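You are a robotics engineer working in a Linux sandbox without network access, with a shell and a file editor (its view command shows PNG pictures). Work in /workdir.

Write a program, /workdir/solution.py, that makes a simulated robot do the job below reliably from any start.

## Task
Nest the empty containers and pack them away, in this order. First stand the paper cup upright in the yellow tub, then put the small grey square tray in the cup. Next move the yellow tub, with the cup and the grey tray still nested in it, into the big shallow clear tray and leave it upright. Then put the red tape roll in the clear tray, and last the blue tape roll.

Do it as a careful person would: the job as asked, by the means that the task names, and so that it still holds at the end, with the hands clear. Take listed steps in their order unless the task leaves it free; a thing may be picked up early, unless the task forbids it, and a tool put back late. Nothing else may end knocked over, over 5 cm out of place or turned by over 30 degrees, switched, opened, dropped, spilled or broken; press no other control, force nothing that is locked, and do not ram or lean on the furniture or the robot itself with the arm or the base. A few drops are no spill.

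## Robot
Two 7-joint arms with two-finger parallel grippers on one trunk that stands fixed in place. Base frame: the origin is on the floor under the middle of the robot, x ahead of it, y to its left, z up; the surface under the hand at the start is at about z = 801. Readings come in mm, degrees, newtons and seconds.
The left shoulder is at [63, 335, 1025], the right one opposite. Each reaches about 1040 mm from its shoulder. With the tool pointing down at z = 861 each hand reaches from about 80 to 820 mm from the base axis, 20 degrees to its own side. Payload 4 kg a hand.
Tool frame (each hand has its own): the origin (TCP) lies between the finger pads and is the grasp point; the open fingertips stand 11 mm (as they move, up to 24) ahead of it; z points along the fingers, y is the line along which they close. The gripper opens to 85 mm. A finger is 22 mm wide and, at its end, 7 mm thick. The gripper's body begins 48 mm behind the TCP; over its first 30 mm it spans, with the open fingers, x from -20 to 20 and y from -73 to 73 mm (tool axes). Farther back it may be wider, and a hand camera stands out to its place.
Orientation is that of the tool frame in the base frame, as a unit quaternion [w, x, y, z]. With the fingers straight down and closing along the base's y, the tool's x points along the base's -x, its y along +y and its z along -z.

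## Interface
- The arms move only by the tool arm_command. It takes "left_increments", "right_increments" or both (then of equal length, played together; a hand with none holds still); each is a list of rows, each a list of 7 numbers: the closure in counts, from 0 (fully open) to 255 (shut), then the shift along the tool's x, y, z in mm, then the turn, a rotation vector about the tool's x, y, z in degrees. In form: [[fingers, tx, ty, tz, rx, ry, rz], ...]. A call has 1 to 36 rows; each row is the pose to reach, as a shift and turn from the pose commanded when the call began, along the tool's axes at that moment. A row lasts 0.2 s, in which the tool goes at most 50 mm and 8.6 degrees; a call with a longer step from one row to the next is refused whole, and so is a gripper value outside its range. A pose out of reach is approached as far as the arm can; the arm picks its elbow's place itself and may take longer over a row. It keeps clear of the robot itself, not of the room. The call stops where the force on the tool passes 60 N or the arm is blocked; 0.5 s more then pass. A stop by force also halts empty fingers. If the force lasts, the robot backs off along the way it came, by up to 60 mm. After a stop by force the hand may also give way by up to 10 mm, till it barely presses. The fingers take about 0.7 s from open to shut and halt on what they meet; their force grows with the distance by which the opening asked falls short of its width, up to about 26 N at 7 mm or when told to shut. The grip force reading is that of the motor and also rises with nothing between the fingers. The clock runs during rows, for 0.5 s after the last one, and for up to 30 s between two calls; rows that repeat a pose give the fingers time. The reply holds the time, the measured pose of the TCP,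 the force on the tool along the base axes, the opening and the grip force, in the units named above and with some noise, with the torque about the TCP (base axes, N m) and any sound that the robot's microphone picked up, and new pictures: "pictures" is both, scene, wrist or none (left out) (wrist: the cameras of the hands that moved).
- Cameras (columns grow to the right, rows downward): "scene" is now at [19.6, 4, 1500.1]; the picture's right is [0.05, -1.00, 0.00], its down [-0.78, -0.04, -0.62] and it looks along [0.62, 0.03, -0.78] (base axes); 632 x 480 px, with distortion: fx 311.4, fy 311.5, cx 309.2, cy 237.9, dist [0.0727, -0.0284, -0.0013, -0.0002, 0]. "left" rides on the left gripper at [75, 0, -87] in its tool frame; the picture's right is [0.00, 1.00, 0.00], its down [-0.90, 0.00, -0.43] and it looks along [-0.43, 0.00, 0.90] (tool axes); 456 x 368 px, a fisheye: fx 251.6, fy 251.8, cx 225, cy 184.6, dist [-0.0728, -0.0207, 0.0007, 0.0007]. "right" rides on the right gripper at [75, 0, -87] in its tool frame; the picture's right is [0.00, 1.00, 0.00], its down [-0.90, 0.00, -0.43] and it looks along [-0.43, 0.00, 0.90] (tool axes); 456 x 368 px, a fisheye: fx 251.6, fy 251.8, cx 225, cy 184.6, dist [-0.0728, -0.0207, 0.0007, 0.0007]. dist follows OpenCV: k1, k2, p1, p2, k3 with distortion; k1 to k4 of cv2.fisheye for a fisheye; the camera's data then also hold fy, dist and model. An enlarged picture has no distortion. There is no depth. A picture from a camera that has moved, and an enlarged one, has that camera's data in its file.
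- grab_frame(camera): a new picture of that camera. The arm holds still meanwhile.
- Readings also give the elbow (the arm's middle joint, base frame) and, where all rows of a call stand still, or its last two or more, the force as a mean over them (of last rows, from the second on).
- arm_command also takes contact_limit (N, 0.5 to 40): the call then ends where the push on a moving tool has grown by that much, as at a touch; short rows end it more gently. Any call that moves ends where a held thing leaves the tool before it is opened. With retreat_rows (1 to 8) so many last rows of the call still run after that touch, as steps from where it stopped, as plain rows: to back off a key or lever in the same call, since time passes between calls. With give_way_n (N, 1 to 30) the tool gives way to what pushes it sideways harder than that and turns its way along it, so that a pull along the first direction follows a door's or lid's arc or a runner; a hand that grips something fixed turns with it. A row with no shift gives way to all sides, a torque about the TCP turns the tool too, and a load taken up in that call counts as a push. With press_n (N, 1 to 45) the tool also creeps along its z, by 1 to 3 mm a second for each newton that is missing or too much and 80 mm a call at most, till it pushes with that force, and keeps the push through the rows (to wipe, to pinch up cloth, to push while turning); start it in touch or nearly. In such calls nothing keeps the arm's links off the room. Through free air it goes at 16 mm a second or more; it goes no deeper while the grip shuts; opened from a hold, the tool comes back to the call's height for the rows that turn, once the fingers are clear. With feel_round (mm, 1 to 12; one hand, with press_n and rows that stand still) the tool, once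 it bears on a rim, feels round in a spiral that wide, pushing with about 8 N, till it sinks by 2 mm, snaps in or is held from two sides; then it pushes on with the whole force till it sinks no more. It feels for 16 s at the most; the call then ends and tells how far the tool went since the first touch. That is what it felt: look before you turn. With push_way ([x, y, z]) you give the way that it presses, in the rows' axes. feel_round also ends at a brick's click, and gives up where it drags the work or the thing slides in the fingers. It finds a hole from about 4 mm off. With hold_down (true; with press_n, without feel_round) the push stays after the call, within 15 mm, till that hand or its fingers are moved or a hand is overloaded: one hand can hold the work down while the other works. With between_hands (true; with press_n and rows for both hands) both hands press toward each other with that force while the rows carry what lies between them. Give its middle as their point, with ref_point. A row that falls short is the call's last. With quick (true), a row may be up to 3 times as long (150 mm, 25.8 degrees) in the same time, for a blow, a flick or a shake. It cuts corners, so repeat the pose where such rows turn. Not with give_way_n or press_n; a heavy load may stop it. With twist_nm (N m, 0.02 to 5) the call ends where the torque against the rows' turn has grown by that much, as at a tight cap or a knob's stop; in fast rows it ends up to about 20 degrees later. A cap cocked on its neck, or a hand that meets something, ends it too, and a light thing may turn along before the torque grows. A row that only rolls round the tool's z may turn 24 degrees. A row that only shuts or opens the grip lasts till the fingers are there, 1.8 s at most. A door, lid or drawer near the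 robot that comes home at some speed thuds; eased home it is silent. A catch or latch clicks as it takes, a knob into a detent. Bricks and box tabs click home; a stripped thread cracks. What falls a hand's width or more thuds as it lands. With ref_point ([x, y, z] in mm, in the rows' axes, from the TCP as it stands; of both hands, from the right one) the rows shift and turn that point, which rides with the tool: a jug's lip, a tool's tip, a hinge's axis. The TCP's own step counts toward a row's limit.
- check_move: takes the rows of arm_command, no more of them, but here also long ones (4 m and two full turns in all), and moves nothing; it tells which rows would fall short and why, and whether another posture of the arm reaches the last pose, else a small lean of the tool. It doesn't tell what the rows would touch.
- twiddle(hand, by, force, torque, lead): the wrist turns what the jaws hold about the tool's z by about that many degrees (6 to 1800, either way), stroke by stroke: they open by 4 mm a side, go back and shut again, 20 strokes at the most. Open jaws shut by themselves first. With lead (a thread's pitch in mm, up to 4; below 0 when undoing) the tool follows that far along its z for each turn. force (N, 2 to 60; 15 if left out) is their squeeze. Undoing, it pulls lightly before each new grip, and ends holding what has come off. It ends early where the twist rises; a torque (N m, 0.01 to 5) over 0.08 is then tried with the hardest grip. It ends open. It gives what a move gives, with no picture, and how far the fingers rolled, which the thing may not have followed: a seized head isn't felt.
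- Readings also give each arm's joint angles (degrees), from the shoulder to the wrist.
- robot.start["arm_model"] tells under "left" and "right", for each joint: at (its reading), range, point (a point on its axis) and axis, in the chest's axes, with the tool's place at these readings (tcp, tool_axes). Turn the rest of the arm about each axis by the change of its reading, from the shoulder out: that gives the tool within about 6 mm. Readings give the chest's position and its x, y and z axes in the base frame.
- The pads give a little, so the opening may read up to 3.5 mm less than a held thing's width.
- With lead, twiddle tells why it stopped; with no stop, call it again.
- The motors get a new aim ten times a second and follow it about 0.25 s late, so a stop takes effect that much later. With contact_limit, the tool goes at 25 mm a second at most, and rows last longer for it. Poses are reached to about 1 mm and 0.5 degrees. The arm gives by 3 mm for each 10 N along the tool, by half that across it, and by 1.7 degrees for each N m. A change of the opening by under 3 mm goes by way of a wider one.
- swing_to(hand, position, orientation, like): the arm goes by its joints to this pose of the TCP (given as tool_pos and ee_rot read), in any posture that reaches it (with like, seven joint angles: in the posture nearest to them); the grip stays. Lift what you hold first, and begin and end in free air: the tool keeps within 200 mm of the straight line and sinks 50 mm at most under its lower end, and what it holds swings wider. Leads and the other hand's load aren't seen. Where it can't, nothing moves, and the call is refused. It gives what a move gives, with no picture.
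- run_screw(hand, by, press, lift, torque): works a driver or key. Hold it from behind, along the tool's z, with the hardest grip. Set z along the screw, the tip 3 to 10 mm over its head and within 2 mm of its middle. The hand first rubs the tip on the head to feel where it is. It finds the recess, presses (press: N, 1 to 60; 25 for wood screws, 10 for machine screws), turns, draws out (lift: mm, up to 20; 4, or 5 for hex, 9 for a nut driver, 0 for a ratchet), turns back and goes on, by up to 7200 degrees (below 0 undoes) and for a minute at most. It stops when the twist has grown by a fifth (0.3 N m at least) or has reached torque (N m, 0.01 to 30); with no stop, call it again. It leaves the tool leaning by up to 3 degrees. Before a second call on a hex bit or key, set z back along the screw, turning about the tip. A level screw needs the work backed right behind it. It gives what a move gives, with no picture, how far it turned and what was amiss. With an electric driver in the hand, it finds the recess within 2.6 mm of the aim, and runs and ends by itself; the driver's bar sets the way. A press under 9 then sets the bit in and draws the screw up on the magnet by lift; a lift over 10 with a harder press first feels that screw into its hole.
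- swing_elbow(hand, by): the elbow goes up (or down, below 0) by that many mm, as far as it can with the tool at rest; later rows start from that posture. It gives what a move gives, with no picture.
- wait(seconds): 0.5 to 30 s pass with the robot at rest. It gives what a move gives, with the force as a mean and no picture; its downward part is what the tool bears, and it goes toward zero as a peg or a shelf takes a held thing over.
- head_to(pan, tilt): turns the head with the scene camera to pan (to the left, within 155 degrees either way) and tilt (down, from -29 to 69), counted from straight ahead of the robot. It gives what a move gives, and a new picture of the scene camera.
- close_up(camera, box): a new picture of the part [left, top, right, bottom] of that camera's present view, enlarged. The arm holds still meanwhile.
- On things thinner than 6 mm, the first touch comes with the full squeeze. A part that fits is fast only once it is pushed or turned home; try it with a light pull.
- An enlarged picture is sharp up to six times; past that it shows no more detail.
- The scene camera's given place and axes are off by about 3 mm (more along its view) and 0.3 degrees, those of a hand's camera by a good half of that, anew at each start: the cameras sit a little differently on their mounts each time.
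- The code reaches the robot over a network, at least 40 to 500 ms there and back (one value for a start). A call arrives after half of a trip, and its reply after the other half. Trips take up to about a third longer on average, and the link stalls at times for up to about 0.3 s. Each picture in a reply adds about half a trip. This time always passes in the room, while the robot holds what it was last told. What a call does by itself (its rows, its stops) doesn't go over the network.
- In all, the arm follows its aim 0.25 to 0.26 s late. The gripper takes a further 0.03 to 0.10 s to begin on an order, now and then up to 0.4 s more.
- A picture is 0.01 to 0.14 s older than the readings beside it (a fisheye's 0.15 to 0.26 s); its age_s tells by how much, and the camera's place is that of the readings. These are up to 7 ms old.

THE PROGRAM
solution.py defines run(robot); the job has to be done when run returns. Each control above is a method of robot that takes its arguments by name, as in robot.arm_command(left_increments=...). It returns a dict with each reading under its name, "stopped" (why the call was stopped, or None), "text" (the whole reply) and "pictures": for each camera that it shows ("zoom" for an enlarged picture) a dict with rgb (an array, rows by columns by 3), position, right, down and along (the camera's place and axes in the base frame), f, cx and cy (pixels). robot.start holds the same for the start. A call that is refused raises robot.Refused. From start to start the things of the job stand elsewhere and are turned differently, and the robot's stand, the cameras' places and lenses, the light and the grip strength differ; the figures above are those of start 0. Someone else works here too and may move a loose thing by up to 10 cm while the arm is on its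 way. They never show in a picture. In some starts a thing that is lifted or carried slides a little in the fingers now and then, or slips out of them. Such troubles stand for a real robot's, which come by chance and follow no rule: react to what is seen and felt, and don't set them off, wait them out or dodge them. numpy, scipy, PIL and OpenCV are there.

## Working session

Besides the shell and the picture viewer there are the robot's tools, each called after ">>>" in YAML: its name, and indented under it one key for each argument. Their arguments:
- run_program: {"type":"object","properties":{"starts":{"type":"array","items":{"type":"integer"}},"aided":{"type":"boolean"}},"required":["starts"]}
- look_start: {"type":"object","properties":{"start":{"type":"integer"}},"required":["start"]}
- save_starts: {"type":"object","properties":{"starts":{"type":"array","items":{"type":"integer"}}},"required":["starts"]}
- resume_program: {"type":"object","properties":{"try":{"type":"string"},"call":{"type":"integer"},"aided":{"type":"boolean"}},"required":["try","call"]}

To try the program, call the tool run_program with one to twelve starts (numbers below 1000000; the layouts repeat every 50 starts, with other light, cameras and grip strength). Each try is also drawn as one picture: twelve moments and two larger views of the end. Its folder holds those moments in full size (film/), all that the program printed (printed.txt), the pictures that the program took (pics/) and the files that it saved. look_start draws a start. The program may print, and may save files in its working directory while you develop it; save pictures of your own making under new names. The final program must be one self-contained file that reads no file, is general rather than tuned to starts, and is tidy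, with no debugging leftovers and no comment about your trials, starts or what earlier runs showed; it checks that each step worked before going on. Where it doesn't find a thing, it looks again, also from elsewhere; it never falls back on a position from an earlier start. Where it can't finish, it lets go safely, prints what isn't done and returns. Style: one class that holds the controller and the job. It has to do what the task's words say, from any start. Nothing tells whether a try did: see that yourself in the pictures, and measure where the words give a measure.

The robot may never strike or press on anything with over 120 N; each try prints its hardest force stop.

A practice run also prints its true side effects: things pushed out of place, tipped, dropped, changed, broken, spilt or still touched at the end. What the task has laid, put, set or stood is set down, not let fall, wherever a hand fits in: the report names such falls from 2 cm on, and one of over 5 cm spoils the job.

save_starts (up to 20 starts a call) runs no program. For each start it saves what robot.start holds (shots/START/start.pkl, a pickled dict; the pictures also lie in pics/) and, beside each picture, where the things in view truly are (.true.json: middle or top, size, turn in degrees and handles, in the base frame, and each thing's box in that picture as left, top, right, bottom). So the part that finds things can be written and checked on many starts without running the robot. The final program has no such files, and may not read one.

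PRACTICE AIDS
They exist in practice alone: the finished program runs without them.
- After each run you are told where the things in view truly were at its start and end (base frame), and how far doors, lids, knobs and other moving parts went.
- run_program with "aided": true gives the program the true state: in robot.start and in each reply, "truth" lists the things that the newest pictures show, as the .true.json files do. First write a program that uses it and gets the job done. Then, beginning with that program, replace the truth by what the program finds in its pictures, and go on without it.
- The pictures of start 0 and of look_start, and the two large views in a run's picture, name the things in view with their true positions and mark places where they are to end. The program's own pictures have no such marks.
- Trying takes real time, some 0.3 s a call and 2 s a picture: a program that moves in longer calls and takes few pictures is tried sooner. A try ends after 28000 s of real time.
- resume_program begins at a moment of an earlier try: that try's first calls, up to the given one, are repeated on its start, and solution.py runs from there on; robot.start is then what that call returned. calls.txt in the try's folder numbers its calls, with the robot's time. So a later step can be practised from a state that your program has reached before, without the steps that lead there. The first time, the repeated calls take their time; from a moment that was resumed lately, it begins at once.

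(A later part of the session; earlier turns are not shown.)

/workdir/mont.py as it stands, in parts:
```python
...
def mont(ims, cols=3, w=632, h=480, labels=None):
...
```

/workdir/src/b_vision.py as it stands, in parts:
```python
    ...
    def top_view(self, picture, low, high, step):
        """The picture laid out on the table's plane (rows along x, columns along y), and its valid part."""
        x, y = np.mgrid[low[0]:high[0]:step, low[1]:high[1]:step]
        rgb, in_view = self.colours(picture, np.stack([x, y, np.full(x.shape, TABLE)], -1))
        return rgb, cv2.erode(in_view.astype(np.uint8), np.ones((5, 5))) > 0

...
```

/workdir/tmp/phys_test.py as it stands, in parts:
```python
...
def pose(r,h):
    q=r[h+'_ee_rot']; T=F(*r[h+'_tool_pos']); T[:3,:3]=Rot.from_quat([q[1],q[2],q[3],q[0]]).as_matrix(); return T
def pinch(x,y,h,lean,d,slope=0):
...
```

>>> run_program:
  starts: [51,52,53,55,56,58,60,61,62,64,68,69]
  aided: true

```text
start 51: the program ran to its end; ended at 19 s after 4 calls; force stops 0; side effects: none; picture: runs/006_start51/film.png
truly, at the start (base frame, mm): paper cup middle [538.0, -162.0, 858.0], turned 27.0 degrees; count tub top [588.0, 69.0, 805.0], turned 14.0 degrees; bracket tray middle [462.0, 63.0, 809.0], turned -41.0 degrees; yellow parts tub middle [588.0, 69.0, 829.0], turned 14.0 degrees; tub tray top [986.0, -238.0, 805.0], turned 108.0 degrees; tape roll middle [684.0, 381.0, 825.0], turned -18.0 degrees; clear top tray middle [986.0, -238.0, 832.0], turned 108.0 degrees; masking tape middle [550.0, -355.0, 814.0], turned -22.0 degrees
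truly, at the end (base frame, mm): paper cup middle [538.0, -162.0, 858.0], turned 27.0 degrees; count tub top [588.0, 69.0, 805.0], turned 14.0 degrees; bracket tray middle [462.0, 63.0, 809.0], turned -41.0 degrees; yellow parts tub middle [588.0, 69.0, 829.0], turned 14.0 degrees; tub tray top [986.0, -238.0, 805.0], turned 108.0 degrees; tape roll middle [684.0, 381.0, 825.0], turned -18.0 degrees; clear top tray middle [986.0, -238.0, 832.0], turned 108.0 degrees; masking tape middle [550.0, -355.0, 814.0], turned -22.0 degrees
left [329.5, 450.3, 1189.9] [-22.5, -1.9, 1.9, 82.0, -0.1, 100.0, 24.3] [43.8, 332.0, 1445.3] None 6.7
right [240.5, -299.8, 1200.1] [7.1, -16.7, -1.0, 91.6, -0.5, 105.0, -8.2] [-57.4, -350.3, 1429.4] None 15.5
0.0 0.0 22.3 22.1

start 52: the program ran to its end; ended at 19 s after 4 calls; force stops 0; side effects: none; picture: runs/006_start52/film.png
truly, at the start (base frame, mm): paper cup middle [454.0, -79.0, 858.0], turned 180.0 degrees; count tub top [380.0, 69.0, 805.0], turned 157.0 degrees; bracket tray middle [292.0, 227.0, 809.0], turned 98.0 degrees; yellow parts tub middle [380.0, 69.0, 829.0], turned 157.0 degrees; tub tray top [804.0, -113.0, 805.0], turned 160.0 degrees; tape roll middle [484.0, 379.0, 825.0], turned -123.0 degrees; clear top tray middle [804.0, -113.0, 832.0], turned 160.0 degrees; masking tape middle [301.0, -281.0, 814.0], turned -104.0 degrees
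truly, at the end (base frame, mm): paper cup middle [454.0, -79.0, 858.0], turned 180.0 degrees; count tub top [380.0, 69.0, 805.0], turned 157.0 degrees; bracket tray middle [292.0, 227.0, 809.0], turned 98.0 degrees; yellow parts tub middle [380.0, 69.0, 829.0], turned 157.0 degrees; tub tray top [804.0, -113.0, 805.0], turned 160.0 degrees; tape roll middle [484.0, 379.0, 825.0], turned -123.0 degrees; clear top tray middle [804.0, -113.0, 832.0], turned 160.0 degrees; masking tape middle [301.0, -281.0, 814.0], turned -104.0 degrees; taped riser block middle [552.0, 662.0, 881.0], turned -90.0 degrees; long spacer block middle [442.0, -436.0, 825.0], turned -90.0 degrees
left [330.0, 449.5, 1190.3] [-17.7, -2.1, 6.1, 82.1, 0.2, 100.1, 23.8] [43.9, 331.7, 1445.9] None 7.2
right [240.0, -300.6, 1200.4] [8.0, -16.7, -0.5, 91.6, -0.1, 105.1, -8.7] [-61.3, -353.9, 1428.3] None 16.0
0.0 0.0 20.1 20.8

start 53: the program ran to its end; ended at 18 s after 4 calls; force stops 0; side effects: none; picture: runs/006_start53/film.png
truly, at the start (base frame, mm): paper cup middle [495.0, -100.0, 858.0], turned 162.0 degrees; count tub top [425.0, 168.0, 805.0], turned -124.0 degrees; bracket tray middle [516.0, 347.0, 809.0], turned 7.0 degrees; yellow parts tub middle [425.0, 168.0, 829.0], turned -124.0 degrees; tub tray top [1002.0, -35.0, 805.0], turned -17.0 degrees; tape roll middle [623.0, 325.0, 825.0], turned -6.0 degrees; clear top tray middle [1002.0, -35.0, 832.0], turned -17.0 degrees; masking tape middle [580.0, -283.0, 814.0], turned -49.0 degrees
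truly, at the end (base frame, mm): paper cup middle [495.0, -100.0, 858.0], turned 162.0 degrees; count tub top [425.0, 168.0, 805.0], turned -124.0 degrees; bracket tray middle [516.0, 347.0, 809.0], turned 7.0 degrees; yellow parts tub middle [425.0, 168.0, 829.0], turned -124.0 degrees; tub tray top [1002.0, -35.0, 805.0], turned -17.0 degrees; tape roll middle [623.0, 325.0, 825.0], turned -6.0 degrees; clear top tray middle [1002.0, -35.0, 832.0], turned -17.0 degrees; masking tape middle [580.0, -283.0, 814.0], turned -49.0 degrees
left [330.1, 450.2, 1189.7] [-17.8, -2.1, 6.2, 82.1, 0.1, 100.0, 24.1] [47.3, 331.1, 1445.4] None 7.0
right [240.1, -300.0, 1200.1] [8.1, -16.7, -0.6, 91.6, -0.1, 105.1, -8.7] [-59.1, -352.2, 1430.0] None 15.7
0.0 0.1 18.5 25.2

start 55: the program ran to its end; ended at 19 s after 4 calls; force stops 0; side effects: none; picture: runs/006_start55/film.png
truly, at the start (base frame, mm): paper cup middle [450.0, -201.0, 858.0], turned -36.0 degrees; count tub top [555.0, -34.0, 805.0], turned -95.0 degrees; bracket tray middle [569.0, 185.0, 809.0], turned 36.0 degrees; yellow parts tub middle [555.0, -34.0, 829.0], turned -95.0 degrees; tub tray top [960.0, -35.0, 805.0], turned -177.0 degrees; tape roll middle [710.0, 437.0, 825.0], turned 83.0 degrees; clear top tray middle [960.0, -35.0, 832.0], turned -177.0 degrees; masking tape middle [406.0, -345.0, 814.0], turned 164.0 degrees
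truly, at the end (base frame, mm): paper cup middle [450.0, -201.0, 858.0], turned -36.0 degrees; count tub top [555.0, -34.0, 805.0], turned -95.0 degrees; bracket tray middle [569.0, 185.0, 809.0], turned 36.0 degrees; yellow parts tub middle [555.0, -34.0, 829.0], turned -95.0 degrees; tub tray top [960.0, -35.0, 805.0], turned -177.0 degrees; tape roll middle [710.0, 437.0, 825.0], turned 83.0 degrees; clear top tray middle [960.0, -35.0, 832.0], turned -177.0 degrees; masking tape middle [406.0, -345.0, 814.0], turned 164.0 degrees
left [329.6, 449.9, 1189.7] [-33.6, -1.7, -9.0, 81.8, -0.2, 99.9, 24.6] [42.9, 327.5, 1444.5] None 6.9
right [240.3, -299.7, 1200.1] [8.3, -16.5, -0.2, 91.6, -0.3, 105.2, -8.3] [-55.8, -351.2, 1427.8] None 15.7
0.0 0.0 17.7 17.2

start 56: the program ran to its end; ended at 20 s after 4 calls; force stops 0; side effects: none; picture: runs/006_start56/film.png
truly, at the start (base frame, mm): paper cup middle [517.0, -145.0, 858.0], turned 68.0 degrees; count tub top [541.0, 7.0, 805.0], turned -117.0 degrees; bracket tray middle [509.0, 258.0, 809.0], turned -2.0 degrees; yellow parts tub middle [541.0, 7.0, 829.0], turned -117.0 degrees; tub tray top [978.0, -164.0, 805.0], turned 45.0 degrees; tape roll middle [741.0, 423.0, 825.0], turned 123.0 degrees; clear top tray middle [978.0, -164.0, 832.0], turned 45.0 degrees; masking tape middle [602.0, -336.0, 814.0], turned -146.0 degrees
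truly, at the end (base frame, mm): paper cup middle [517.0, -145.0, 858.0], turned 68.0 degrees; count tub top [541.0, 7.0, 805.0], turned -117.0 degrees; bracket tray middle [509.0, 258.0, 809.0], turned -2.0 degrees; yellow parts tub middle [541.0, 7.0, 829.0], turned -117.0 degrees; tub tray top [978.0, -164.0, 805.0], turned 45.0 degrees; tape roll middle [741.0, 423.0, 825.0], turned 123.0 degrees; clear top tray middle [978.0, -164.0, 832.0], turned 45.0 degrees; masking tape middle [602.0, -336.0, 814.0], turned -146.0 degrees
left [329.6, 450.5, 1189.8] [-19.3, -2.1, 4.9, 82.1, 0.1, 100.0, 24.1] [45.1, 330.2, 1444.0] None 7.3
right [239.6, -300.2, 1200.0] [7.8, -16.9, -0.5, 91.7, -0.3, 105.0, -8.3] [-60.9, -350.6, 1428.4] None 16.4
0.1 0.2 20.2 20.1

start 58: the program ran to its end; ended at 19 s after 4 calls; force stops 0; side effects: none; picture: runs/006_start58/film.png
truly, at the start (base frame, mm): paper cup middle [416.0, -127.0, 858.0], turned -104.0 degrees; count tub top [597.0, -45.0, 805.0], turned 168.0 degrees; bracket tray middle [383.0, 1.0, 809.0], turned -94.0 degrees; yellow parts tub middle [597.0, -45.0, 829.0], turned 168.0 degrees; tub tray top [915.0, -209.0, 805.0], turned -165.0 degrees; tape roll middle [767.0, 174.0, 825.0], turned 7.0 degrees; clear top tray middle [915.0, -209.0, 832.0], turned -165.0 degrees; masking tape middle [466.0, -417.0, 814.0], turned 9.0 degrees
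truly, at the end (base frame, mm): paper cup middle [416.0, -127.0, 858.0], turned -104.0 degrees; count tub top [597.0, -45.0, 805.0], turned 168.0 degrees; bracket tray middle [383.0, 1.0, 809.0], turned -94.0 degrees; yellow parts tub middle [597.0, -45.0, 829.0], turned 168.0 degrees; tub tray top [915.0, -209.0, 805.0], turned -165.0 degrees; tape roll middle [767.0, 174.0, 825.0], turned 7.0 degrees; clear top tray middle [915.0, -209.0, 832.0], turned -165.0 degrees; masking tape middle [466.0, -417.0, 814.0], turned 9.0 degrees
left [330.1, 449.5, 1190.3] [-21.6, -2.0, 2.5, 82.1, 0.0, 100.0, 24.3] [45.0, 332.1, 1442.6] None 6.8
right [239.7, -300.0, 1200.0] [8.8, -16.8, -0.2, 91.7, 0.0, 105.1, -9.0] [-60.7, -352.4, 1426.8] None 15.3
0.0 0.0 31.5 29.9

start 60: the program ran to its end; ended at 19 s after 4 calls; force stops 0; side effects: none; picture: runs/006_start60/film.png
truly, at the start (base frame, mm): paper cup middle [402.0, -252.0, 858.0], turned 67.0 degrees; count tub top [414.0, -41.0, 805.0], turned 103.0 degrees; bracket tray middle [407.0, 137.0, 809.0], turned 9.0 degrees; yellow parts tub middle [414.0, -41.0, 829.0], turned 103.0 degrees; tub tray top [978.0, -143.0, 805.0], turned -125.0 degrees; tape roll middle [712.0, 179.0, 825.0], turned -11.0 degrees; clear top tray middle [978.0, -143.0, 832.0], turned -125.0 degrees; masking tape middle [542.0, -328.0, 814.0], turned 101.0 degrees
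truly, at the end (base frame, mm): paper cup middle [402.0, -252.0, 858.0], turned 67.0 degrees; count tub top [414.0, -41.0, 805.0], turned 103.0 degrees; bracket tray middle [407.0, 137.0, 809.0], turned 9.0 degrees; yellow parts tub middle [414.0, -41.0, 829.0], turned 103.0 degrees; tub tray top [978.0, -143.0, 805.0], turned -125.0 degrees; tape roll middle [712.0, 179.0, 825.0], turned -11.0 degrees; clear top tray middle [978.0, -143.0, 832.0], turned -125.0 degrees; masking tape middle [542.0, -328.0, 814.0], turned 101.0 degrees
left [329.9, 450.1, 1189.6] [-15.2, -2.2, 8.5, 82.4, 0.4, 99.8, 23.6] [43.4, 331.6, 1446.5] None 6.8
right [240.3, -300.0, 1200.1] [7.9, -16.8, -0.6, 91.7, -0.2, 104.9, -8.5] [-59.3, -352.6, 1425.1] None 15.7
0.0 0.0 32.8 33.3

start 61: the program ran to its end; ended at 19 s after 4 calls; force stops 0; side effects: none; picture: runs/006_start61/film.png
truly, at the start (base frame, mm): paper cup middle [548.0, -111.0, 858.0], turned 174.0 degrees; count tub top [404.0, -70.0, 805.0], turned 110.0 degrees; bracket tray middle [552.0, 46.0, 809.0], turned -12.0 degrees; yellow parts tub middle [404.0, -70.0, 829.0], turned 110.0 degrees; tub tray top [757.0, -132.0, 805.0], turned 93.0 degrees; tape roll middle [784.0, 248.0, 825.0], turned -89.0 degrees; clear top tray middle [757.0, -132.0, 832.0], turned 93.0 degrees; masking tape middle [455.0, -350.0, 814.0], turned -101.0 degrees
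truly, at the end (base frame, mm): paper cup middle [548.0, -111.0, 858.0], turned 174.0 degrees; count tub top [404.0, -70.0, 805.0], turned 110.0 degrees; bracket tray middle [552.0, 46.0, 809.0], turned -12.0 degrees; yellow parts tub middle [404.0, -70.0, 829.0], turned 110.0 degrees; tub tray top [757.0, -132.0, 805.0], turned 93.0 degrees; tape roll middle [784.0, 248.0, 825.0], turned -89.0 degrees; clear top tray middle [757.0, -132.0, 832.0], turned 93.0 degrees; masking tape middle [455.0, -350.0, 814.0], turned -101.0 degrees
left [330.0, 450.5, 1190.4] [-19.0, -2.0, 4.8, 82.0, 0.4, 100.0, 24.0] [48.0, 331.4, 1444.4] None 6.8
right [240.0, -299.6, 1199.9] [6.9, -16.7, -1.3, 91.7, -0.3, 105.0, -8.3] [-59.0, -349.8, 1426.1] None 15.8
0.2 0.3 21.8 32.4

start 62: the program ran to its end; ended at 19 s after 4 calls; force stops 0; side effects: none; picture: runs/006_start62/film.png
truly, at the start (base frame, mm): paper cup middle [468.0, -373.0, 858.0], turned -10.0 degrees; count tub top [547.0, -144.0, 805.0], turned 116.0 degrees; bracket tray middle [473.0, 67.0, 809.0], turned -150.0 degrees; yellow parts tub middle [547.0, -144.0, 829.0], turned 116.0 degrees; tub tray top [934.0, -141.0, 805.0], turned 120.0 degrees; tape roll middle [704.0, 369.0, 825.0], turned 81.0 degrees; clear top tray middle [934.0, -141.0, 832.0], turned 120.0 degrees; masking tape middle [627.0, -349.0, 814.0], turned 144.0 degrees
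truly, at the end (base frame, mm): paper cup middle [468.0, -373.0, 858.0], turned -10.0 degrees; count tub top [547.0, -144.0, 805.0], turned 116.0 degrees; bracket tray middle [473.0, 67.0, 809.0], turned -150.0 degrees; yellow parts tub middle [547.0, -144.0, 829.0], turned 116.0 degrees; tub tray top [934.0, -141.0, 805.0], turned 120.0 degrees; tape roll middle [704.0, 369.0, 825.0], turned 81.0 degrees; clear top tray middle [934.0, -141.0, 832.0], turned 120.0 degrees; masking tape middle [627.0, -349.0, 814.0], turned 144.0 degrees
left [329.9, 449.6, 1190.4] [-17.9, -2.0, 5.9, 82.0, 0.3, 100.1, 23.8] [48.6, 330.0, 1444.4] None 6.8
right [240.3, -300.1, 1200.3] [9.6, -16.7, 0.5, 91.6, 0.0, 105.0, -9.1] [-58.0, -354.9, 1429.1] None 15.5
0.2 0.0 31.0 31.0

start 64: the program ran to its end; ended at 19 s after 4 calls; force stops 0; side effects: none; picture: runs/006_start64/film.png
truly, at the start (base frame, mm): paper cup middle [402.0, -37.0, 858.0], turned -90.0 degrees; count tub top [415.0, 162.0, 805.0], turned -90.0 degrees; bracket tray middle [433.0, 354.0, 809.0], turned -29.0 degrees; yellow parts tub middle [415.0, 162.0, 829.0], turned -90.0 degrees; tub tray top [801.0, -193.0, 805.0], turned 8.0 degrees; tape roll middle [797.0, 276.0, 825.0], turned 49.0 degrees; clear top tray middle [801.0, -193.0, 832.0], turned 8.0 degrees; masking tape middle [483.0, -289.0, 814.0], turned -66.0 degrees
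truly, at the end (base frame, mm): paper cup middle [402.0, -37.0, 858.0], turned -90.0 degrees; count tub top [415.0, 162.0, 805.0], turned -90.0 degrees; bracket tray middle [433.0, 354.0, 809.0], turned -29.0 degrees; yellow parts tub middle [415.0, 162.0, 829.0], turned -90.0 degrees; tub tray top [801.0, -193.0, 805.0], turned 8.0 degrees; tape roll middle [797.0, 276.0, 825.0], turned 49.0 degrees; clear top tray middle [801.0, -193.0, 832.0], turned 8.0 degrees; masking tape middle [483.0, -289.0, 814.0], turned -66.0 degrees
left [330.1, 450.0, 1190.2] [-18.0, -2.1, 5.9, 82.1, 0.1, 99.9, 24.2] [41.7, 331.2, 1444.0] None 7.2
right [240.0, -300.1, 1199.7] [6.9, -16.8, -1.4, 91.8, -0.2, 104.9, -8.4] [-59.4, -351.3, 1429.9] None 15.7
0.2 0.0 18.2 18.6

start 68: the program ran to its end; ended at 19 s after 4 calls; force stops 0; side effects: none; picture: runs/006_start68/film.png
truly, at the start (base frame, mm): paper cup middle [446.0, 30.0, 858.0], turned -3.0 degrees; count tub top [564.0, 119.0, 805.0], turned -90.0 degrees; bracket tray middle [581.0, 384.0, 809.0], turned -97.0 degrees; yellow parts tub middle [564.0, 119.0, 829.0], turned -90.0 degrees; tub tray top [902.0, -64.0, 805.0], turned 45.0 degrees; tape roll middle [882.0, 345.0, 825.0], turned -26.0 degrees; clear top tray middle [902.0, -64.0, 832.0], turned 45.0 degrees; masking tape middle [407.0, -173.0, 814.0], turned -41.0 degrees
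truly, at the end (base frame, mm): paper cup middle [446.0, 30.0, 858.0], turned -3.0 degrees; count tub top [564.0, 119.0, 805.0], turned -90.0 degrees; bracket tray middle [581.0, 384.0, 809.0], turned -97.0 degrees; yellow parts tub middle [564.0, 119.0, 829.0], turned -90.0 degrees; tub tray top [902.0, -64.0, 805.0], turned 45.0 degrees; tape roll middle [882.0, 345.0, 825.0], turned -26.0 degrees; clear top tray middle [902.0, -64.0, 832.0], turned 45.0 degrees; masking tape middle [407.0, -173.0, 814.0], turned -41.0 degrees
left [330.5, 449.8, 1190.0] [-10.0, -2.2, 13.3, 82.2, 0.6, 100.1, 23.5] [42.2, 333.0, 1445.0] None 7.5
right [240.2, -300.1, 1200.0] [7.3, -16.5, -1.2, 91.5, -0.1, 105.2, -8.5] [-59.0, -353.0, 1429.4] None 16.0
0.0 0.0 23.2 24.0

start 69: the program ran to its end; ended at 18 s after 4 calls; force stops 0; side effects: none; picture: runs/006_start69/film.png
truly, at the start (base frame, mm): paper cup middle [644.0, -365.0, 858.0], turned -59.0 degrees; count tub top [507.0, -25.0, 805.0], turned -35.0 degrees; bracket tray middle [480.0, 122.0, 809.0], turned 85.0 degrees; yellow parts tub middle [507.0, -25.0, 829.0], turned -35.0 degrees; tub tray top [915.0, -77.0, 805.0], turned -160.0 degrees; tape roll middle [698.0, 208.0, 825.0], turned 134.0 degrees; clear top tray middle [915.0, -77.0, 832.0], turned -160.0 degrees; masking tape middle [475.0, -385.0, 814.0], turned -21.0 degrees
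truly, at the end (base frame, mm): paper cup middle [644.0, -365.0, 858.0], turned -59.0 degrees; count tub top [507.0, -25.0, 805.0], turned -35.0 degrees; bracket tray middle [480.0, 122.0, 809.0], turned 85.0 degrees; yellow parts tub middle [507.0, -25.0, 829.0], turned -35.0 degrees; tub tray top [915.0, -77.0, 805.0], turned -160.0 degrees; tape roll middle [698.0, 208.0, 825.0], turned 134.0 degrees; clear top tray middle [915.0, -77.0, 832.0], turned -160.0 degrees; masking tape middle [475.0, -385.0, 814.0], turned -21.0 degrees
left [330.2, 450.0, 1190.4] [-13.1, -2.1, 10.6, 82.1, 0.3, 100.1, 23.9] [46.0, 329.8, 1444.2] None 6.8
right [239.9, -300.3, 1200.2] [7.6, -16.7, -0.8, 91.6, -0.2, 105.1, -8.5] [-60.0, -351.9, 1429.7] None 14.9
0.0 0.2 24.2 24.2
```

```bash
cd /workdir && cat > src/a_head.py <<'E'
"""Nest the cup and the grey tray in the tub, then pack the tub and two tape rolls in the clear tray.

Lengths are in mm and angles in degrees. A pose is a 4 x 4 matrix in the base frame; a thing's
origin is the middle of its underside, with x along its longer side. Every thing is carried by a
pinch on its wall, and found by laying its outline on the edges in a picture.
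"""
from collections import namedtuple

import cv2
import numpy as np
from numpy.linalg import inv, norm
from scipy.interpolate import interp1d
from scipy.ndimage import gaussian_filter1d
from scipy.spatial.transform import Rotation, Slerp

STEPS = {"cup": "tub", "grey": "cup", "tub": "tray", "red": "tray", "blue": "tray"}
LABELS = {"tray": "clear tray", "tub": "yellow tub", "cup": "paper cup",
          "red": "red tape roll", "blue": "blue tape roll", "grey": "grey tray"}

# Every thing is a tube with rounded corners: half length, half width, corner radius, height,
# wall thickness, how much narrower it is at the foot, and the height of its floor.
Shape = namedtuple("Shape", "a b corner height wall taper floor")
SHAPES = {
    "tray": Shape(185, 130, 27, 62, 8, 7, 4),
    "tub": Shape(65, 50, 10, 55, 3, 0.5, 4),
    "cup": Shape(44.7, 44.7, 44.7, 112, 3, 14.7, 8),
    "red": Shape(44, 44, 44, 48, 13.5, 0, 0),
    "blue": Shape(56, 56, 56, 25, 18, 0, 0),
    "grey": Shape(24, 24, 2, 16, 5.5, 0.5, 3),
}

# How a wall is pinched: depth of the fingertips under the rim, the opening on the way in, while
# holding and on the way out, and the leans of the hand from the thing's axis that hold well.
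Pinch = namedtuple("Pinch", "bite opening holding release leans")
PINCHES = {
    "cup": Pinch(24, 36, 5, 20, (0, 15, 30, 45)),
    "grey": Pinch(10, 25, 6, 10, (0, 15)),
    "tub": Pinch(25, 18, 3, 16, (20, 28, 36, 44, 52)),
    "red": Pinch(23, 42, 18, 34, (0, 15, 30, 40, 50)),
    "blue": Pinch(19, 45, 20, 35, (0, 15, 30, 40, 48)),
}
Move = namedtuple("Move", "cost hand grip pick place")

TABLE = 801.0
# Boxes round the bench's fixtures: x from, x to, y from, y to and height, measured from where
# the bench's front edge meets the metal strip along its right side.
FIXTURES = [
    (50, 152, -145, -45, 1200),     # post
    (0, 200, -210, 4, 70),          # foot of the post
    (190, 1100, -240, -45, 55),     # rail
    (250, 455, 925, 1140, 165),     # near riser block
    (150, 600, 1000, 1500, 700),    # chair back on it
    (620, 905, 590, 980, 200),      # far riser block
    (640, 950, 620, 1200, 800),     # wooden frame on it
]
FREE_TOP = np.array([(0, 0), (880, 1000)])

SHOULDERS = {"left": np.array([60.0, 330, 1025]), "right": np.array([60.0, -330, 1025])}
UPPER_ARM, FOREARM, HAND = 421.0, 314.0, 309.5
# Where the hands wait outside the head's view of the bench, and the joint angles for it.
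PARKS = {"left": ([330, 450, 1190], [-24, -2, 0, 80, 0, 100, 24]),
         "right": ([240, -300, 1200], [9, -16, 0, 90, 0, 105, -9])}
UP = np.array([0.0, 0, 1])
FORBIDDEN = 1000.0

# Edges of an open finger's pad in tool axes: start, end and the way to the darker side.
PAD_EDGES = np.array([
    [(11, 43.8, -20), (11, 43.8, 4), (0, -1, 0)],
    [(11, 49.4, -20), (11, 49.4, -4), (0, 1, 0)],
    [(-11, 42.6, -20), (-11, 42.6, 4), (1, 0, 0)],
    [(-7, 42.6, 11), (7, 42.6, 11), (0, 0, -1)],
])


class Packer:
    """The controller and the job. A step that goes amiss raises RuntimeError and is tried anew."""

    def __init__(self, robot):
        self.robot = robot
        self.readings = robot.start
        self.openings = {hand: 85.0 for hand in SHOULDERS}
        self.mounts = {}    # place of each hand's camera in tool axes
        self.corner = None  # origin of FIXTURES and FREE_TOP
        self.poses = {}     # where the things are
        self.hand = None    # the hand at work, if one is away from its park
        self.load = {}      # poses in its tool axes of the thing it holds and of those nested in it

    # ------------------------------------------------------------------ geometry

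    @staticmethod
    def frame(x=0.0, y=0.0, z=0.0, yaw=0.0, pitch=0.0, roll=0.0):
        """A pose, or an array of poses if the arguments are arrays."""
        x, y, z, yaw, pitch, roll = np.broadcast_arrays(x, y, z, yaw, pitch, roll)
        angles = np.stack([yaw, pitch, roll], -1).reshape(-1, 3)
        pose = np.zeros(x.shape + (4, 4))
        turn = Rotation.from_euler("ZYX", angles, degrees=True).as_matrix()
        pose[..., :3, :3] = turn.reshape(x.shape + (3, 3))
        pose[..., :, 3] = np.stack([x, y, z, np.ones(x.shape)], -1)
        return pose

    @staticmethod
    def combinations(*values):
        return [grid.ravel() for grid in np.meshgrid(*values)]

    @staticmethod
    def apply(pose, points):
        """Points given in a pose's axes (or in those of many poses), in the base frame."""
        return points @ np.swapaxes(pose[..., :3, :3], -1, -2) + pose[..., None, :3, 3]

    @staticmethod
    def unit(vectors):
        return vectors / (norm(vectors, axis=-1, keepdims=True) + 1e-9)

    @staticmethod
    def rings(shape, count=48):
        """Points round a shape's rim and round its foot."""
        angle = (np.arange(count) + 0.5) * 2 * np.pi / count
        out = np.stack([np.cos(angle), np.sin(angle)], 1)
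        core = np.sign(out) * (shape.a - shape.corner, shape.b - shape.corner)
        rim = np.c_[core + shape.corner * out, np.full(count, shape.height)]
        foot = np.c_[core + (shape.corner - shape.taper) * out, np.zeros(count)]
        return np.vstack([rim, foot])

    @staticmethod
    def beyond_side(shape, local):
        """How far points in a shape's own axes lie outside its rim, seen from above (negative inside)."""
        u = np.abs(local[..., 0]) - (shape.a - shape.corner)
        v = np.abs(local[..., 1]) - (shape.b - shape.corner)
        return np.hypot(np.maximum(u, 0), np.maximum(v, 0)) + np.minimum(np.maximum(u, v), 0) - shape.corner

    def distance(self, shape, pose, points):
        """Signed distance of points from a shape; the room under an overhanging rim counts as solid."""
        local = (points - pose[:3, 3]) @ pose[:3, :3]
        side, z = self.beyond_side(shape, local), local[..., 2]
        inward = -side - shape.wall - shape.taper * np.clip(1 - z / shape.height, 0, 1)
        across = np.maximum(side, np.minimum(inward, z - shape.floor))
        above = np.maximum(z - shape.height, -z)
        return np.hypot(np.maximum(across, 0), np.maximum(above, 0)) + np.minimum(np.maximum(across, above), 0)

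    def over(self, container, pose):
        """Whether a pose lies within the rim of an upright container, seen from above."""
        return (container in self.poses and self.upright(self.poses[container])
                and self.beyond_side(SHAPES[container], (inv(self.poses[container]) @ pose)[:3, 3]) < -10)

    @staticmethod
    def upright(pose):
        return pose[2, 2] > 0.9

    def nested_in(self, container):
        """The things that are in a container as the job wants it, and those that are in them."""
        inner = [name for name in self.poses if STEPS.get(name) == container and self.over(container, self.poses[name])]
        return inner + [innermost for name in inner for innermost in self.nested_in(name)]

    # ------------------------------------------------------------------ the robot's body

    def tool(self, hand):
        """The measured pose of a hand."""
        pose = self.frame(*self.readings[hand + "_tool_pos"])
        pose[:3, :3] = Rotation.from_quat(np.roll(self.readings[hand + "_ee_rot"], -1)).as_matrix()
        return pose

    @staticmethod
    def hand_balls(opening):
        """Balls (x, y, z, radius in tool axes) that fill the gripper and the wrist at an opening."""
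        y = opening / 2
        tip = np.sqrt(57 ** 2 - (y - 5.5) ** 2) - 32.5
        quarter = np.vstack([
            np.linspace((7.5, y + 3.5, tip - 3.5, 3.7), (7.5, y + 3.5, tip - 34, 3.7), 4),
            np.linspace((7, y + 26.5, tip - 49, 7), (7, 57.5 + y / 5, -64.5, 7), 4),
            np.linspace((10, y + 9, tip - 45, 8), (10, 13, -74, 10), 4),
            [(5, 42, -82, 14)]])
        half = np.vstack([
            quarter, quarter * (-1, 1, 1, 1),
            np.linspace((0, y + 6.5, tip - 13, 7.5), (0, y + 6.5, tip - 35, 7.5), 3),
            [(60, 27, -152, 22)]])
        middle = [(0, 0, -112, 38), (0, 0, -160, 47), (0, 0, -210, 47), (0, 0, -260, 47),
                  (-42, 0, -100, 22), (81, 0, -99, 22), (52, 0, -115, 20)]
        return np.vstack([half, half * (1, -1, 1, 1), middle])

    def joints(self, hand, tools):
        """Places of the elbow, kept as high as it goes, and of the wrist for tool poses."""
        wrist = tools[..., :3, 3] - HAND * tools[..., :3, 2]
        span = norm(wrist - SHOULDERS[hand], axis=-1, keepdims=True)
        out = (wrist - SHOULDERS[hand]) / span
        along = (UPPER_ARM ** 2 - FOREARM ** 2 + span ** 2) / (2 * span)
        rise = np.sqrt(np.maximum(UPPER_ARM ** 2 - along ** 2, 0))
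        return SHOULDERS[hand] + along * out + rise * self.unit(UP - out * out[..., 2:]), wrist

    def body(self, hand, tools, opening, load):
        """Centres and radii of balls that fill an arm and what it carries, for tool poses."""
        carried = []
        for name, pose in load.items():
            rings = self.rings(SHAPES[name], 12)
            points = np.vstack([rings, (rings + np.roll(rings, 1, axis=0))[::3] / 2])
            carried.append(np.c_[self.apply(pose, points), np.ones(len(points))])
        balls = np.vstack([self.hand_balls(opening), *carried])
        elbow, wrist = self.joints(hand, tools)
        centres = [self.apply(tools, balls[:, :3]), np.linspace(wrist, elbow, 5, axis=-2),
                   np.linspace(elbow, SHOULDERS[hand], 7, axis=-2)[..., 1:4, :]]
        return np.concatenate(centres, -2), np.r_[balls[:, 3], np.full(8, 62.0)]
E
cat > src/c_plan.py <<'E'

    # ------------------------------------------------------------------ planning

    def things(self, without):
        return [(SHAPES[name], pose) for name, pose in self.poses.items() if name not in without]

    def furniture(self, hand):
        """Shapes and poses of the bench's fixtures and of the hand that waits while this one works."""
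        solids = [(Shape((x1 - x0) / 2, (y1 - y0) / 2, 0, height, 0, 0, height),
                   self.frame(*self.corner + ((x0 + x1) / 2, (y0 + y1) / 2), TABLE))
                  for x0, x1, y0, y1, height in FIXTURES]
        return solids + [(Shape(100, 100, 100, 400, 0, 0, 400), self.frame(*place))
                         for other, (place, _) in PARKS.items() if other != hand]

    def gaps(self, centres, radii, solids):
        """The least distance of each set of balls from each solid; the solids are the first axis."""
        gaps = [(self.distance(shape, pose, centres) - radii).min(-1) for shape, pose in solids]
        return np.reshape(gaps, (len(solids), *centres.shape[:-2]))

    @staticmethod
    def crowding(gaps, least=0.0):
        """A cost that grows as gaps narrow, and forbids those below the least."""
        spare = gaps - least
        return (40 * np.exp(-np.maximum(spare, -20) / 12) + FORBIDDEN * (spare < 0)).sum(0)

    def strain(self, hand, tools):
        """A cost for tool poses that grows toward the limits and singular postures of the arm."""
        elbow, wrist = self.joints(hand, tools)
        out, forearm, fingers = wrist - SHOULDERS[hand], self.unit(wrist - elbow), tools[..., :3, 2]
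        left = self.unit(np.cross(UP, out))
        span, radius = norm(out, axis=-1), norm(out[..., :2], axis=-1)
        swing = np.abs(np.degrees(np.arctan2(out[..., 1], out[..., 0])))
        bend = np.degrees(np.arctan2((np.cross(forearm, fingers) * left).sum(-1), (forearm * fingers).sum(-1)))
        skew = np.abs(np.degrees(np.arcsin((fingers * left).sum(-1))))
        twist = np.degrees(np.arccos(-(tools[..., :3, 1] * left).sum(-1)))
        cost = 0.15 * skew + 0.05 * twist
        for value, easy, limit in [(span, 660, 728), (span, 350, 262), (radius, 240, 140), (swing, 40, 80),
                                   (bend, 98, 114), (bend, 35, 12), (skew, 15, 48), (twist, 45, 88)]:
            share = np.clip((value - easy) / (limit - easy), 0, 2)
            cost = cost + 25 * share ** 2 + FORBIDDEN * (share > 1)
        return cost

    def pose_costs(self, hand, tools, opening, things):
        """The cost of bringing the open hand straight down to each tool pose."""
        cost = np.maximum(self.strain(hand, tools), self.strain(hand, self.frame(z=90) @ tools))
        possible = cost < FORBIDDEN
        centres, radii = self.body(hand, tools[possible], opening, {})
        cost[possible] += (self.crowding(self.gaps(centres, radii, things))
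                           + self.crowding(self.gaps(centres, radii, self.furniture(hand)) / 2)
                           + self.crowding((centres[None, ..., 2] - radii).min(-1) - TABLE))
        return cost

    def grips(self, name):
        """Tool poses, in a thing's own axes, that pinch its wall."""
        shape, pinch = SHAPES[name], PINCHES[name]
        leans = pinch.leans if self.upright(self.poses[name]) else (35, 45, 55, 65, -35, -45, -55, -65)
        side, lean, yaw = self.combinations((-1, 1), leans, (0, 90, 180, 270) if name == "tub" else 0)
        along, across = np.where(yaw % 180, shape.b, shape.a), np.where(yaw % 180, shape.a, shape.b)
        slant = np.radians(lean)
        ahead = pinch.bite * np.tan(slant) / 2
        if name == "tub":
            ahead = 2 * ahead + 11 * np.cos(slant) + 10 - along  # near a corner, away from the cup
        wall = self.frame(0, side * (across - pinch.holding / 2), shape.height,
                          roll=-side * np.degrees(shape.taper / shape.height))
        tips = self.frame(ahead, 0, 11 * np.abs(np.sin(slant)) - pinch.bite, pitch=-lean, roll=180)
        return self.frame(yaw=yaw) @ wall @ tips @ self.frame(z=-24)

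    def twins(self, name):
        """The turns of a thing that leave it looking the same."""
        return self.frame(yaw=np.arange(0, 360, {"tub": 360, "grey": 90}.get(name, 10)))

    def goals(self, name, container):
        """Poses in which a thing can stand in a container (on the bench, for None), and their costs."""
        if container == "tub":
            # The cup goes toward the far end, to leave room for a finger at the near one.
            away = self.poses["tub"][:3, 0] @ (self.poses["tub"][:3, 3] - SHOULDERS["right"])
            goals = self.poses["tub"] @ self.frame(np.copysign(16, away), 0, SHAPES["tub"].floor, np.arange(0, 360, 10))
            return goals, np.zeros(len(goals))
        if container == "cup":
            # Tilted a little, the grey tray goes down till it wedges with the fingers still clear.
            yaw, roll = self.combinations(np.arange(0, 360, 10), (-15, 15))
            goals = self.poses["cup"] @ self.frame(z=SHAPES["cup"].height - 40, yaw=yaw, roll=roll) @ self.frame(z=-8)
            return goals, np.zeros(len(goals))
        if container == "tray":
            x, y, yaw = self.combinations(np.linspace(-114, 114, 17), np.linspace(-59, 59, 10), np.arange(0, 360, 15))
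            goals = self.poses["tray"] @ self.frame(x, y, SHAPES["tray"].floor, yaw)
        else:
            x, y, yaw = self.combinations(np.arange(120, 420, 40), np.arange(-160, 161, 40), np.arange(0, 360, 15))
            goals = self.frame(self.corner[0] + x, y, TABLE, yaw)
        rings = self.rings(SHAPES[name], 16)
        points = self.apply(goals, np.vstack([rings, (rings + np.roll(rings, 1, axis=0)) / 2]))
        cost = self.crowding(self.side_gaps(name, points, container), least=5)
        return goals[cost < FORBIDDEN], cost[cost < FORBIDDEN]

    def side_gaps(self, name, points, container):
        """How far sets of points keep, seen from above, inside a container and outside all other things."""
        gaps = [np.full(len(points), 100.0)]
        for other in self.poses.keys() - {name, *self.nested_in(name)}:
            shape = SHAPES[other]
            side = self.beyond_side(shape, self.apply(inv(self.poses[other]), points))
            gaps.append((-side - shape.wall - 3 if other == container else side).min(-1))
        return np.array(gaps)

    def moves(self, name, container):
        """For each spot in the container, the best way to bring a thing there; the cheapest first."""
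        pinch = PINCHES[name]
        goals, goal_costs = self.goals(name, container)
        starts = []
        if name in self.load:
            goal_costs = goal_costs + 0.1 * norm((goals @ inv(self.load[name]) - self.tool(self.hand))[:, :2, 3], axis=1)
            starts.append((0.0, self.hand, inv(self.load[name]), self.tool(self.hand)))
        else:
            grips = self.grips(name)
            picks = self.poses[name] @ self.twins(name) @ grips[:, None]
            for hand in SHOULDERS:
                costs = self.pose_costs(hand, picks, pinch.opening, self.things(()))
                starts += [(cost.min() + 20 * (1 + grip[2, 2]), hand, grip, pick[cost.argmin()])
                           for grip, pick, cost in zip(grips, picks, costs) if cost.min() < FORBIDDEN]
        others = self.things([name, *self.nested_in(name)])
        spots = np.unique(np.rint(goals[:, :2, 3] / 5), axis=0, return_inverse=True)[1].ravel()
        best = {}
        for start_cost, hand, grip, pick in starts:
            places = goals @ grip
            order = np.lexsort((goal_costs + self.strain(hand, self.frame(z=90) @ places), spots))
            rank = np.arange(len(order)) - np.searchsorted(spots[order], spots[order])
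            tried = order[rank < max(4, 300 // (spots.max(initial=0) + 1))]
            costs = start_cost + goal_costs[tried] + self.pose_costs(hand, places[tried], pinch.release, others)
            for index, cost in zip(tried, costs):
                if cost < (best[spots[index]].cost if spots[index] in best else FORBIDDEN):
                    best[spots[index]] = Move(cost, hand, grip, pick, places[index])
        return sorted(best.values(), key=lambda move: move.cost)

    def as_load(self, name, grip):
        """Poses in tool axes of a thing held by a grip, and of those nested in it."""
        return {part: inv(self.poses[name] @ grip) @ self.poses[part] for part in [name, *self.nested_in(name)]}

    def leaving_room(self, name, moves):
        """The moves into the clear tray, ordered by how well the later things can follow them."""
        order = list(STEPS)
        later = [(other, self.moves(other, "tray")) for other in order[order.index(name) + 1:] if other in self.poses]
        stages = [(name, moves)] + [stage for stage in later if stage[1]]
        axes = np.ix_(*(range(len(options)) for _, options in stages))
        total = 0.0
        for i, (thing, options) in enumerate(stages):
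            total = total + np.array([move.cost for move in options])[axes[i]]
            bodies = [self.body(move.hand, move.place, PINCHES[thing].release, self.as_load(thing, move.grip))
                      for move in options]
            centres, radii = map(np.array, zip(*bodies))
            for j, (earlier, firsts) in enumerate(stages[:i]):
                hindrance = []
                for first in firsts:
                    solids = [(SHAPES[part]._replace(floor=FORBIDDEN), first.place @ pose)
                              for part, pose in self.as_load(earlier, first.grip).items() if part != "grey"]
                    hindrance.append(self.crowding(self.gaps(centres, radii, solids), least=8))
                total = total + np.array(hindrance)[axes[j], axes[i]]
        return [moves[index] for index in total.reshape(len(moves), -1).min(1).argsort()]

    def plan(self, name, container):
        """The best move of a thing into a container that has a clear way, or None."""
        moves = self.moves(name, container)
        if moves and container == "tray":
            moves = self.leaving_room(name, moves)
        for move in moves[:30]:
            load = self.as_load(name, move.grip)
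            if self.route(move.hand, move.pick, move.place, PINCHES[name].holding, load) is not None:
                return move
        return None

    def route(self, hand, start, end, opening, load):
        """Tool poses from above start to above end that pass over everything, or None if there are none.

        The wrist goes round the shoulder. A load is carried no higher than it has to be.
        """
        ends, share = np.array([start, end]), np.linspace(0, 1, 25)
        out = self.joints(hand, ends)[1] - SHOULDERS[hand]
        polar = np.c_[np.degrees(np.arctan2(out[:, 1], out[:, 0])), norm(out[:, :2], axis=1), out[:, 2]]
        bearing, radius, height = interp1d((0, 1), polar.T)(share)
        turns = Slerp((0, 1), Rotation.from_matrix((self.frame(yaw=-polar[:, 0]) @ ends)[:, :3, :3]))(share)
        wrists = self.frame(radius, 0, height)
        wrists[:, :3, :3] = turns.as_matrix()
        path = self.frame(*SHOULDERS[hand], bearing) @ wrists @ self.frame(z=HAND)

        tools = self.frame(z=np.arange(0, 240, 8)) @ path[:, None]
        centres, radii = self.body(hand, tools, opening, load)
        lidded = [(shape._replace(floor=shape.height), pose) for shape, pose in self.things(load)]
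        gap = np.minimum(self.gaps(centres, radii, lidded).min(0, initial=22 if load else 45),
                         (centres[..., 2] - radii).min(-1) - TABLE)
        gap[(self.strain(hand, tools) > FORBIDDEN) | (self.gaps(centres, radii, self.furniture(hand)).min(0) < -3)] = -1
        heights, rows, lowest = tools[..., 2, 3], np.arange(len(share)), gap.argmax(1)
        if gap.max(1).min() < 8:
            return None
        cruise = heights[rows, lowest][lowest > 0].max(initial=0 if load else TABLE + 165)
        clear = gap >= gap.max(1, keepdims=True)
        return tools[rows, np.where(clear, np.abs(heights - cruise), np.inf).argmin(1)]
E
cat > tmp/p1.py <<'E'
import sys,time,json,pickle; sys.path.insert(0,'/workdir')
exec(open('src/a_head.py').read()+open('src/c_plan.py').read())
np.set_printoptions(precision=0,suppress=True,linewidth=200)
N={'clear top tray':'tray','yellow parts tub':'tub','paper cup':'cup','tape roll':'red','masking tape':'blue','bracket tray':'grey'}
class R: start={}
CORN=pickle.load(open('tmp/corners.pkl','rb'))
def layout(i):
    P=Packer(R)
    for c in('scene','left','right'):
      for t in json.load(open(f'shots/{i}/pics/000_{c}.true.json'))['things']:
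        if t['name'] in N: P.poses[N[t['name']]]=P.frame(*t['centre'][:2],801,t['yaw'])
    P.corner=np.array(CORN[i],float); return P
def desc(P,h,T):
    w=P.joints(h,T)[1]-SHOULDERS[h]; az=np.degrees(np.arctan2(w[1],w[0])); hd=np.degrees(np.arctan2(T[0,1],-T[1,1]))
    return f"{T[:2,3]} sp{norm(w):.0f} az{az:.0f} tw{hd-az:.0f}"
def play(P,verbose=True):
    worst=[]
    for n,c in STEPS.items():
      for c in (c,None,c):
        t0=time.time(); m=P.plan(n,c)
        if m is None:
            print('   ',n,c,'NONE'); worst.append(999); continue
        g1=P.gaps(*P.body(m.hand,m.pick,PINCHES[n].opening,{}),P.things([n])).min(); own=P.gaps(*P.body(m.hand,m.pick,PINCHES[n].opening,{}),[(SHAPES[n],P.poses[n])]).min()
        L=P.as_load(n,m.grip)
        g2=P.gaps(*P.body(m.hand,m.place,PINCHES[n].release,{}),P.things(L)).min()
        f=P.gaps(*P.body(m.hand,np.array([m.pick,m.place]),PINCHES[n].opening,{}),P.furniture(m.hand)).min()
        r=P.route(m.hand,m.pick,m.place,5,L); park=P.frame(*PARKS[m.hand][0],roll=180)
        r0=P.route(m.hand,park,m.pick,30,{})
        for k,v in L.items(): P.poses[k]=m.place@v
        r1=P.route(m.hand,m.place,park,30,{})
        if r0 is None or r1 is None: print('no route',n,r0 is None); worst.append(998)
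        elif verbose: print(f"   {n:5s}{m.hand:6s} c{m.cost:4.0f} lean{np.degrees(np.arccos(-m.grip[2,2])):3.0f} {desc(P,m.hand,m.pick)} -> {desc(P,m.hand,m.place)} own {own:.1f} gaps {g1:.1f} {g2:.1f} furn {f:.0f} hover {r0[-1,2,3]-m.pick[2,3]:.0f} lift {r[0,2,3]-m.pick[2,3]:.0f} {r[-1,2,3]-m.place[2,3]:.0f} t{time.time()-t0:.1f}")
        worst.append(round(m.cost))
        if c: break
    return worst
def draw(P):
    im=np.full((300,400,3),60,np.uint8)
    for s,T in P.furniture('left')[:-1]+P.things(()):
        q=P.apply(T,P.rings(s)[:48]); cv2.polylines(im,[np.c_[200-q[:,1]/2.2-60,300-(q[:,0]-560)/2.2].astype(np.int32)],True,(255,255,255))
    return im
if __name__=='__main__':
    from mont import mont
    ims=[]
    for i in map(int,sys.argv[1:]):
        P=layout(i); print(i,P.corner); play(P); ims.append(draw(P))
    cv2.imwrite('tmp/a.png',mont(ims,4,400,300,sys.argv[1:]))
E
cat > tmp/b2.py <<'E'
import sys,time,json,pickle,glob; sys.path.insert(0,'/workdir')
exec(open('src/a_head.py').read()+open('src/b_vision.py').read())
class R: start={}
P=Packer(R); C=pickle.load(open('tmp/corners.pkl','rb'))
for f in sorted(glob.glob('runs/006*/park.pkl')):
    s=pickle.load(open(f,'rb')); p=s['pictures']['scene']; i=int(f.split('start')[1][:2])-50
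    th={t['name']:t for t in s['truth']}
    rgb,v=P.top_view(p,(120,-300),(480,500),2.0)
    g=np.median(np.log(rgb.mean(2)+8),axis=1); x=120+2*gaussian_filter1d(g,3,order=1).argmin()
    e=p['position']; x=e[0]+(x-e[0])*(e[2]-745)/(e[2]-801)
    rgb,v=P.top_view(p,(x+200,-700),(x+1000,0),2.0)
    g=np.percentile(rgb.mean(2),30,axis=0)[::-1]; r=g/np.median(g[:140]); y=-2*np.argmax(r>1.5)
    print(i,round(x),y,r[:-y//2-5].max().round(2),r[-y//2+5].round(2),[(k,v['centre']) for k,v in th.items() if 'riser' in k]); C[i]=(x,y)
C[0]=(349,-370)
pickle.dump(C,open('tmp/corners.pkl','wb'))
E
python3 tmp/b2.py; python3 tmp/p1.py 0 1 2 3
```

```text
1 365 -428 1.24 1.54 []
2 191 -380 1.14 1.55 [('taped riser block', [552.0, 662.0, 881.0])]
3 337 -366 1.2 1.66 []
5 337 -432 1.19 1.6 []
6 368 -420 1.25 1.53 []
8 329 -476 1.34 1.57 []
10 337 -482 1.04 1.61 []
11 335 -430 1.06 1.53 []
12 376 -434 1.24 1.55 []
14 292 -498 1.29 1.48 []
18 340 -430 1.06 1.65 []
19 374 -484 1.14 1.53 []
0 [ 349. -370.]
   cup  right  c  18 lean  8 [408. -93.] sp459 az29 tw-5 -> [479.  87.] sp621 az41 tw-2 own 13.0 gaps 109.6 42.1 furn 177 hover 72 lift 80 80 t0.2
   grey left   c  96 lean 15 [543. 358.] sp447 az-5 tw49 -> [441. 110.] sp406 az-19 tw-12 own 4.0 gaps 122.0 3.3 furn 142 hover 136 lift 160 88 t0.1
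   tub  left   c 178 lean 36 [467.  37.] sp464 az-57 tw86 -> [883.  23.] sp710 az-16 tw-21 own 3.8 gaps 5.1 30.7 furn 120 hover 136 lift 88 88 t0.5
    red tray NONE
   red  left   c  32 lean 30 [815. 355.] sp608 az2 tw-1 -> [ 640. -181.] sp626 az-40 tw-5 own 10.1 gaps 175.6 107.4 furn 111 hover 112 lift 88 88 t0.2
   red  right  c 100 lean 40 [ 679. -126.] sp528 az33 tw-58 -> [ 917. -132.] sp688 az10 tw13 own 5.5 gaps 118.2 20.5 furn 81 hover 112 lift 88 88 t0.3
    blue tray NONE
   blue right  c  72 lean  0 [ 465. -257.] sp427 az10 tw-1 -> [566. -40.] sp594 az30 tw0 own 7.9 gaps 306.2 134.8 furn 46 hover 136 lift 24 24 t0.2
    blue tray NONE
1 [ 365. -428.]
   cup  right  c  19 lean 17 [ 510. -130.] sp447 az27 tw10 -> [564.  89.] sp597 az40 tw24 own 12.9 gaps 121.8 39.1 furn 227 hover 72 lift 80 80 t0.1
   grey right  c  93 lean 15 [443.  73.] sp487 az47 tw2 -> [593.  84.] sp608 az33 tw-9 own 4.0 gaps 46.0 3.3 furn 253 hover 136 lift 152 80 t0.1
   tub  right  c 131 lean 36 [535. 106.] sp501 az53 tw-39 -> [ 934. -279.] sp706 az-0 tw18 own 3.8 gaps 5.1 28.8 furn 79 hover 136 lift 88 88 t0.5
    red tray NONE
   red  left   c  27 lean  0 [685. 346.] sp640 az1 tw1 -> [548.  50.] sp579 az-30 tw-0 own 11.0 gaps 398.6 222.5 furn 82 hover 112 lift 24 24 t0.2
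   red  right  c  80 lean 30 [597.  63.] sp552 az27 tw43 -> [ 900. -183.] sp707 az8 tw10 own 10.1 gaps 204.4 26.7 furn 130 hover 112 lift 88 88 t0.3
    blue tray NONE
   blue right  c  70 lean 15 [ 578. -318.] sp475 az8 tw-50 -> [619.  -2.] sp578 az30 tw-0 own 8.6 gaps 229.6 176.1 furn 61 hover 136 lift 24 24 t0.3
   blue right  c 298 lean 48 [654.   6.] sp561 az48 tw-68 -> [ 982. -146.] sp713 az14 tw-11 own 5.7 gaps 169.2 1.4 furn 165 hover 136 lift 128 128 t0.2
2 [ 191. -380.]
   cup  left   c  19 lean  8 [481. -47.] sp598 az-38 tw-2 -> [411. 102.] sp459 az-28 tw5 own 13.0 gaps 76.1 35.0 furn 228 hover 72 lift 80 80 t0.1
   grey right  c 101 lean 15 [271. 219.] sp526 az66 tw32 -> [381.  69.] sp465 az43 tw4 own 4.0 gaps 66.0 3.3 furn 133 hover 160 lift 152 80 t0.1
   tub  left   c 139 lean 20 [321.  41.] sp322 az-57 tw34 -> [740. -78.] sp702 az-33 tw13 own 6.4 gaps 9.6 30.3 furn 224 hover 136 lift 88 88 t0.8
   red  right  c  78 lean 30 [510. 355.] sp672 az57 tw0 -> [ 892. -201.] sp694 az9 tw1 own 10.1 gaps 260.2 18.3 furn 61 hover 112 lift 144 136 t0.3
   blue left   c 169 lean 30 [ 347. -286.] sp573 az-55 tw-49 -> [686. -84.] sp607 az-37 tw17 own 8.9 gaps 197.7 7.8 furn 65 hover 136 lift 88 88 t0.2
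3 [ 337. -366.]
   cup  left   c  19 lean  8 [515. -63.] sp624 az-37 tw9 -> [444. 222.] sp447 az-10 tw-4 own 13.0 gaps 158.5 34.9 furn 233 hover 72 lift 80 80 t0.2
   grey left   c  95 lean  2 [519. 326.] sp474 az-2 tw9 -> [428. 168.] sp446 az-14 tw-10 own 3.2 gaps 42.0 2.5 furn 181 hover 136 lift 152 80 t0.1
    tub tray NONE
   tub  right  c  58 lean 20 [441. 105.] sp489 az47 tw9 -> [644.  16.] sp586 az31 tw-1 own 6.4 gaps 9.6 141.9 furn 174 hover 128 lift 24 24 t0.2
   tub  left   c 151 lean 36 [645.  17.] sp596 az-43 tw73 -> [883.  12.] sp706 az-22 tw5 own 3.8 gaps 5.1 21.0 furn 163 hover 136 lift 88 88 t0.4
   red  right  c 108 lean 40 [589. 335.] sp660 az48 tw16 -> [895. -42.] sp691 az16 tw12 own 5.5 gaps 268.9 16.1 furn 111 hover 112 lift 144 144 t0.3
    blue tray NONE
   blue left   c  66 lean 30 [ 610. -248.] sp648 az-46 tw-3 -> [ 715. -117.] sp643 az-35 tw5 own 8.9 gaps 175.1 53.0 furn 86 hover 136 lift 24 24 t0.2
    blue tray NONE
```

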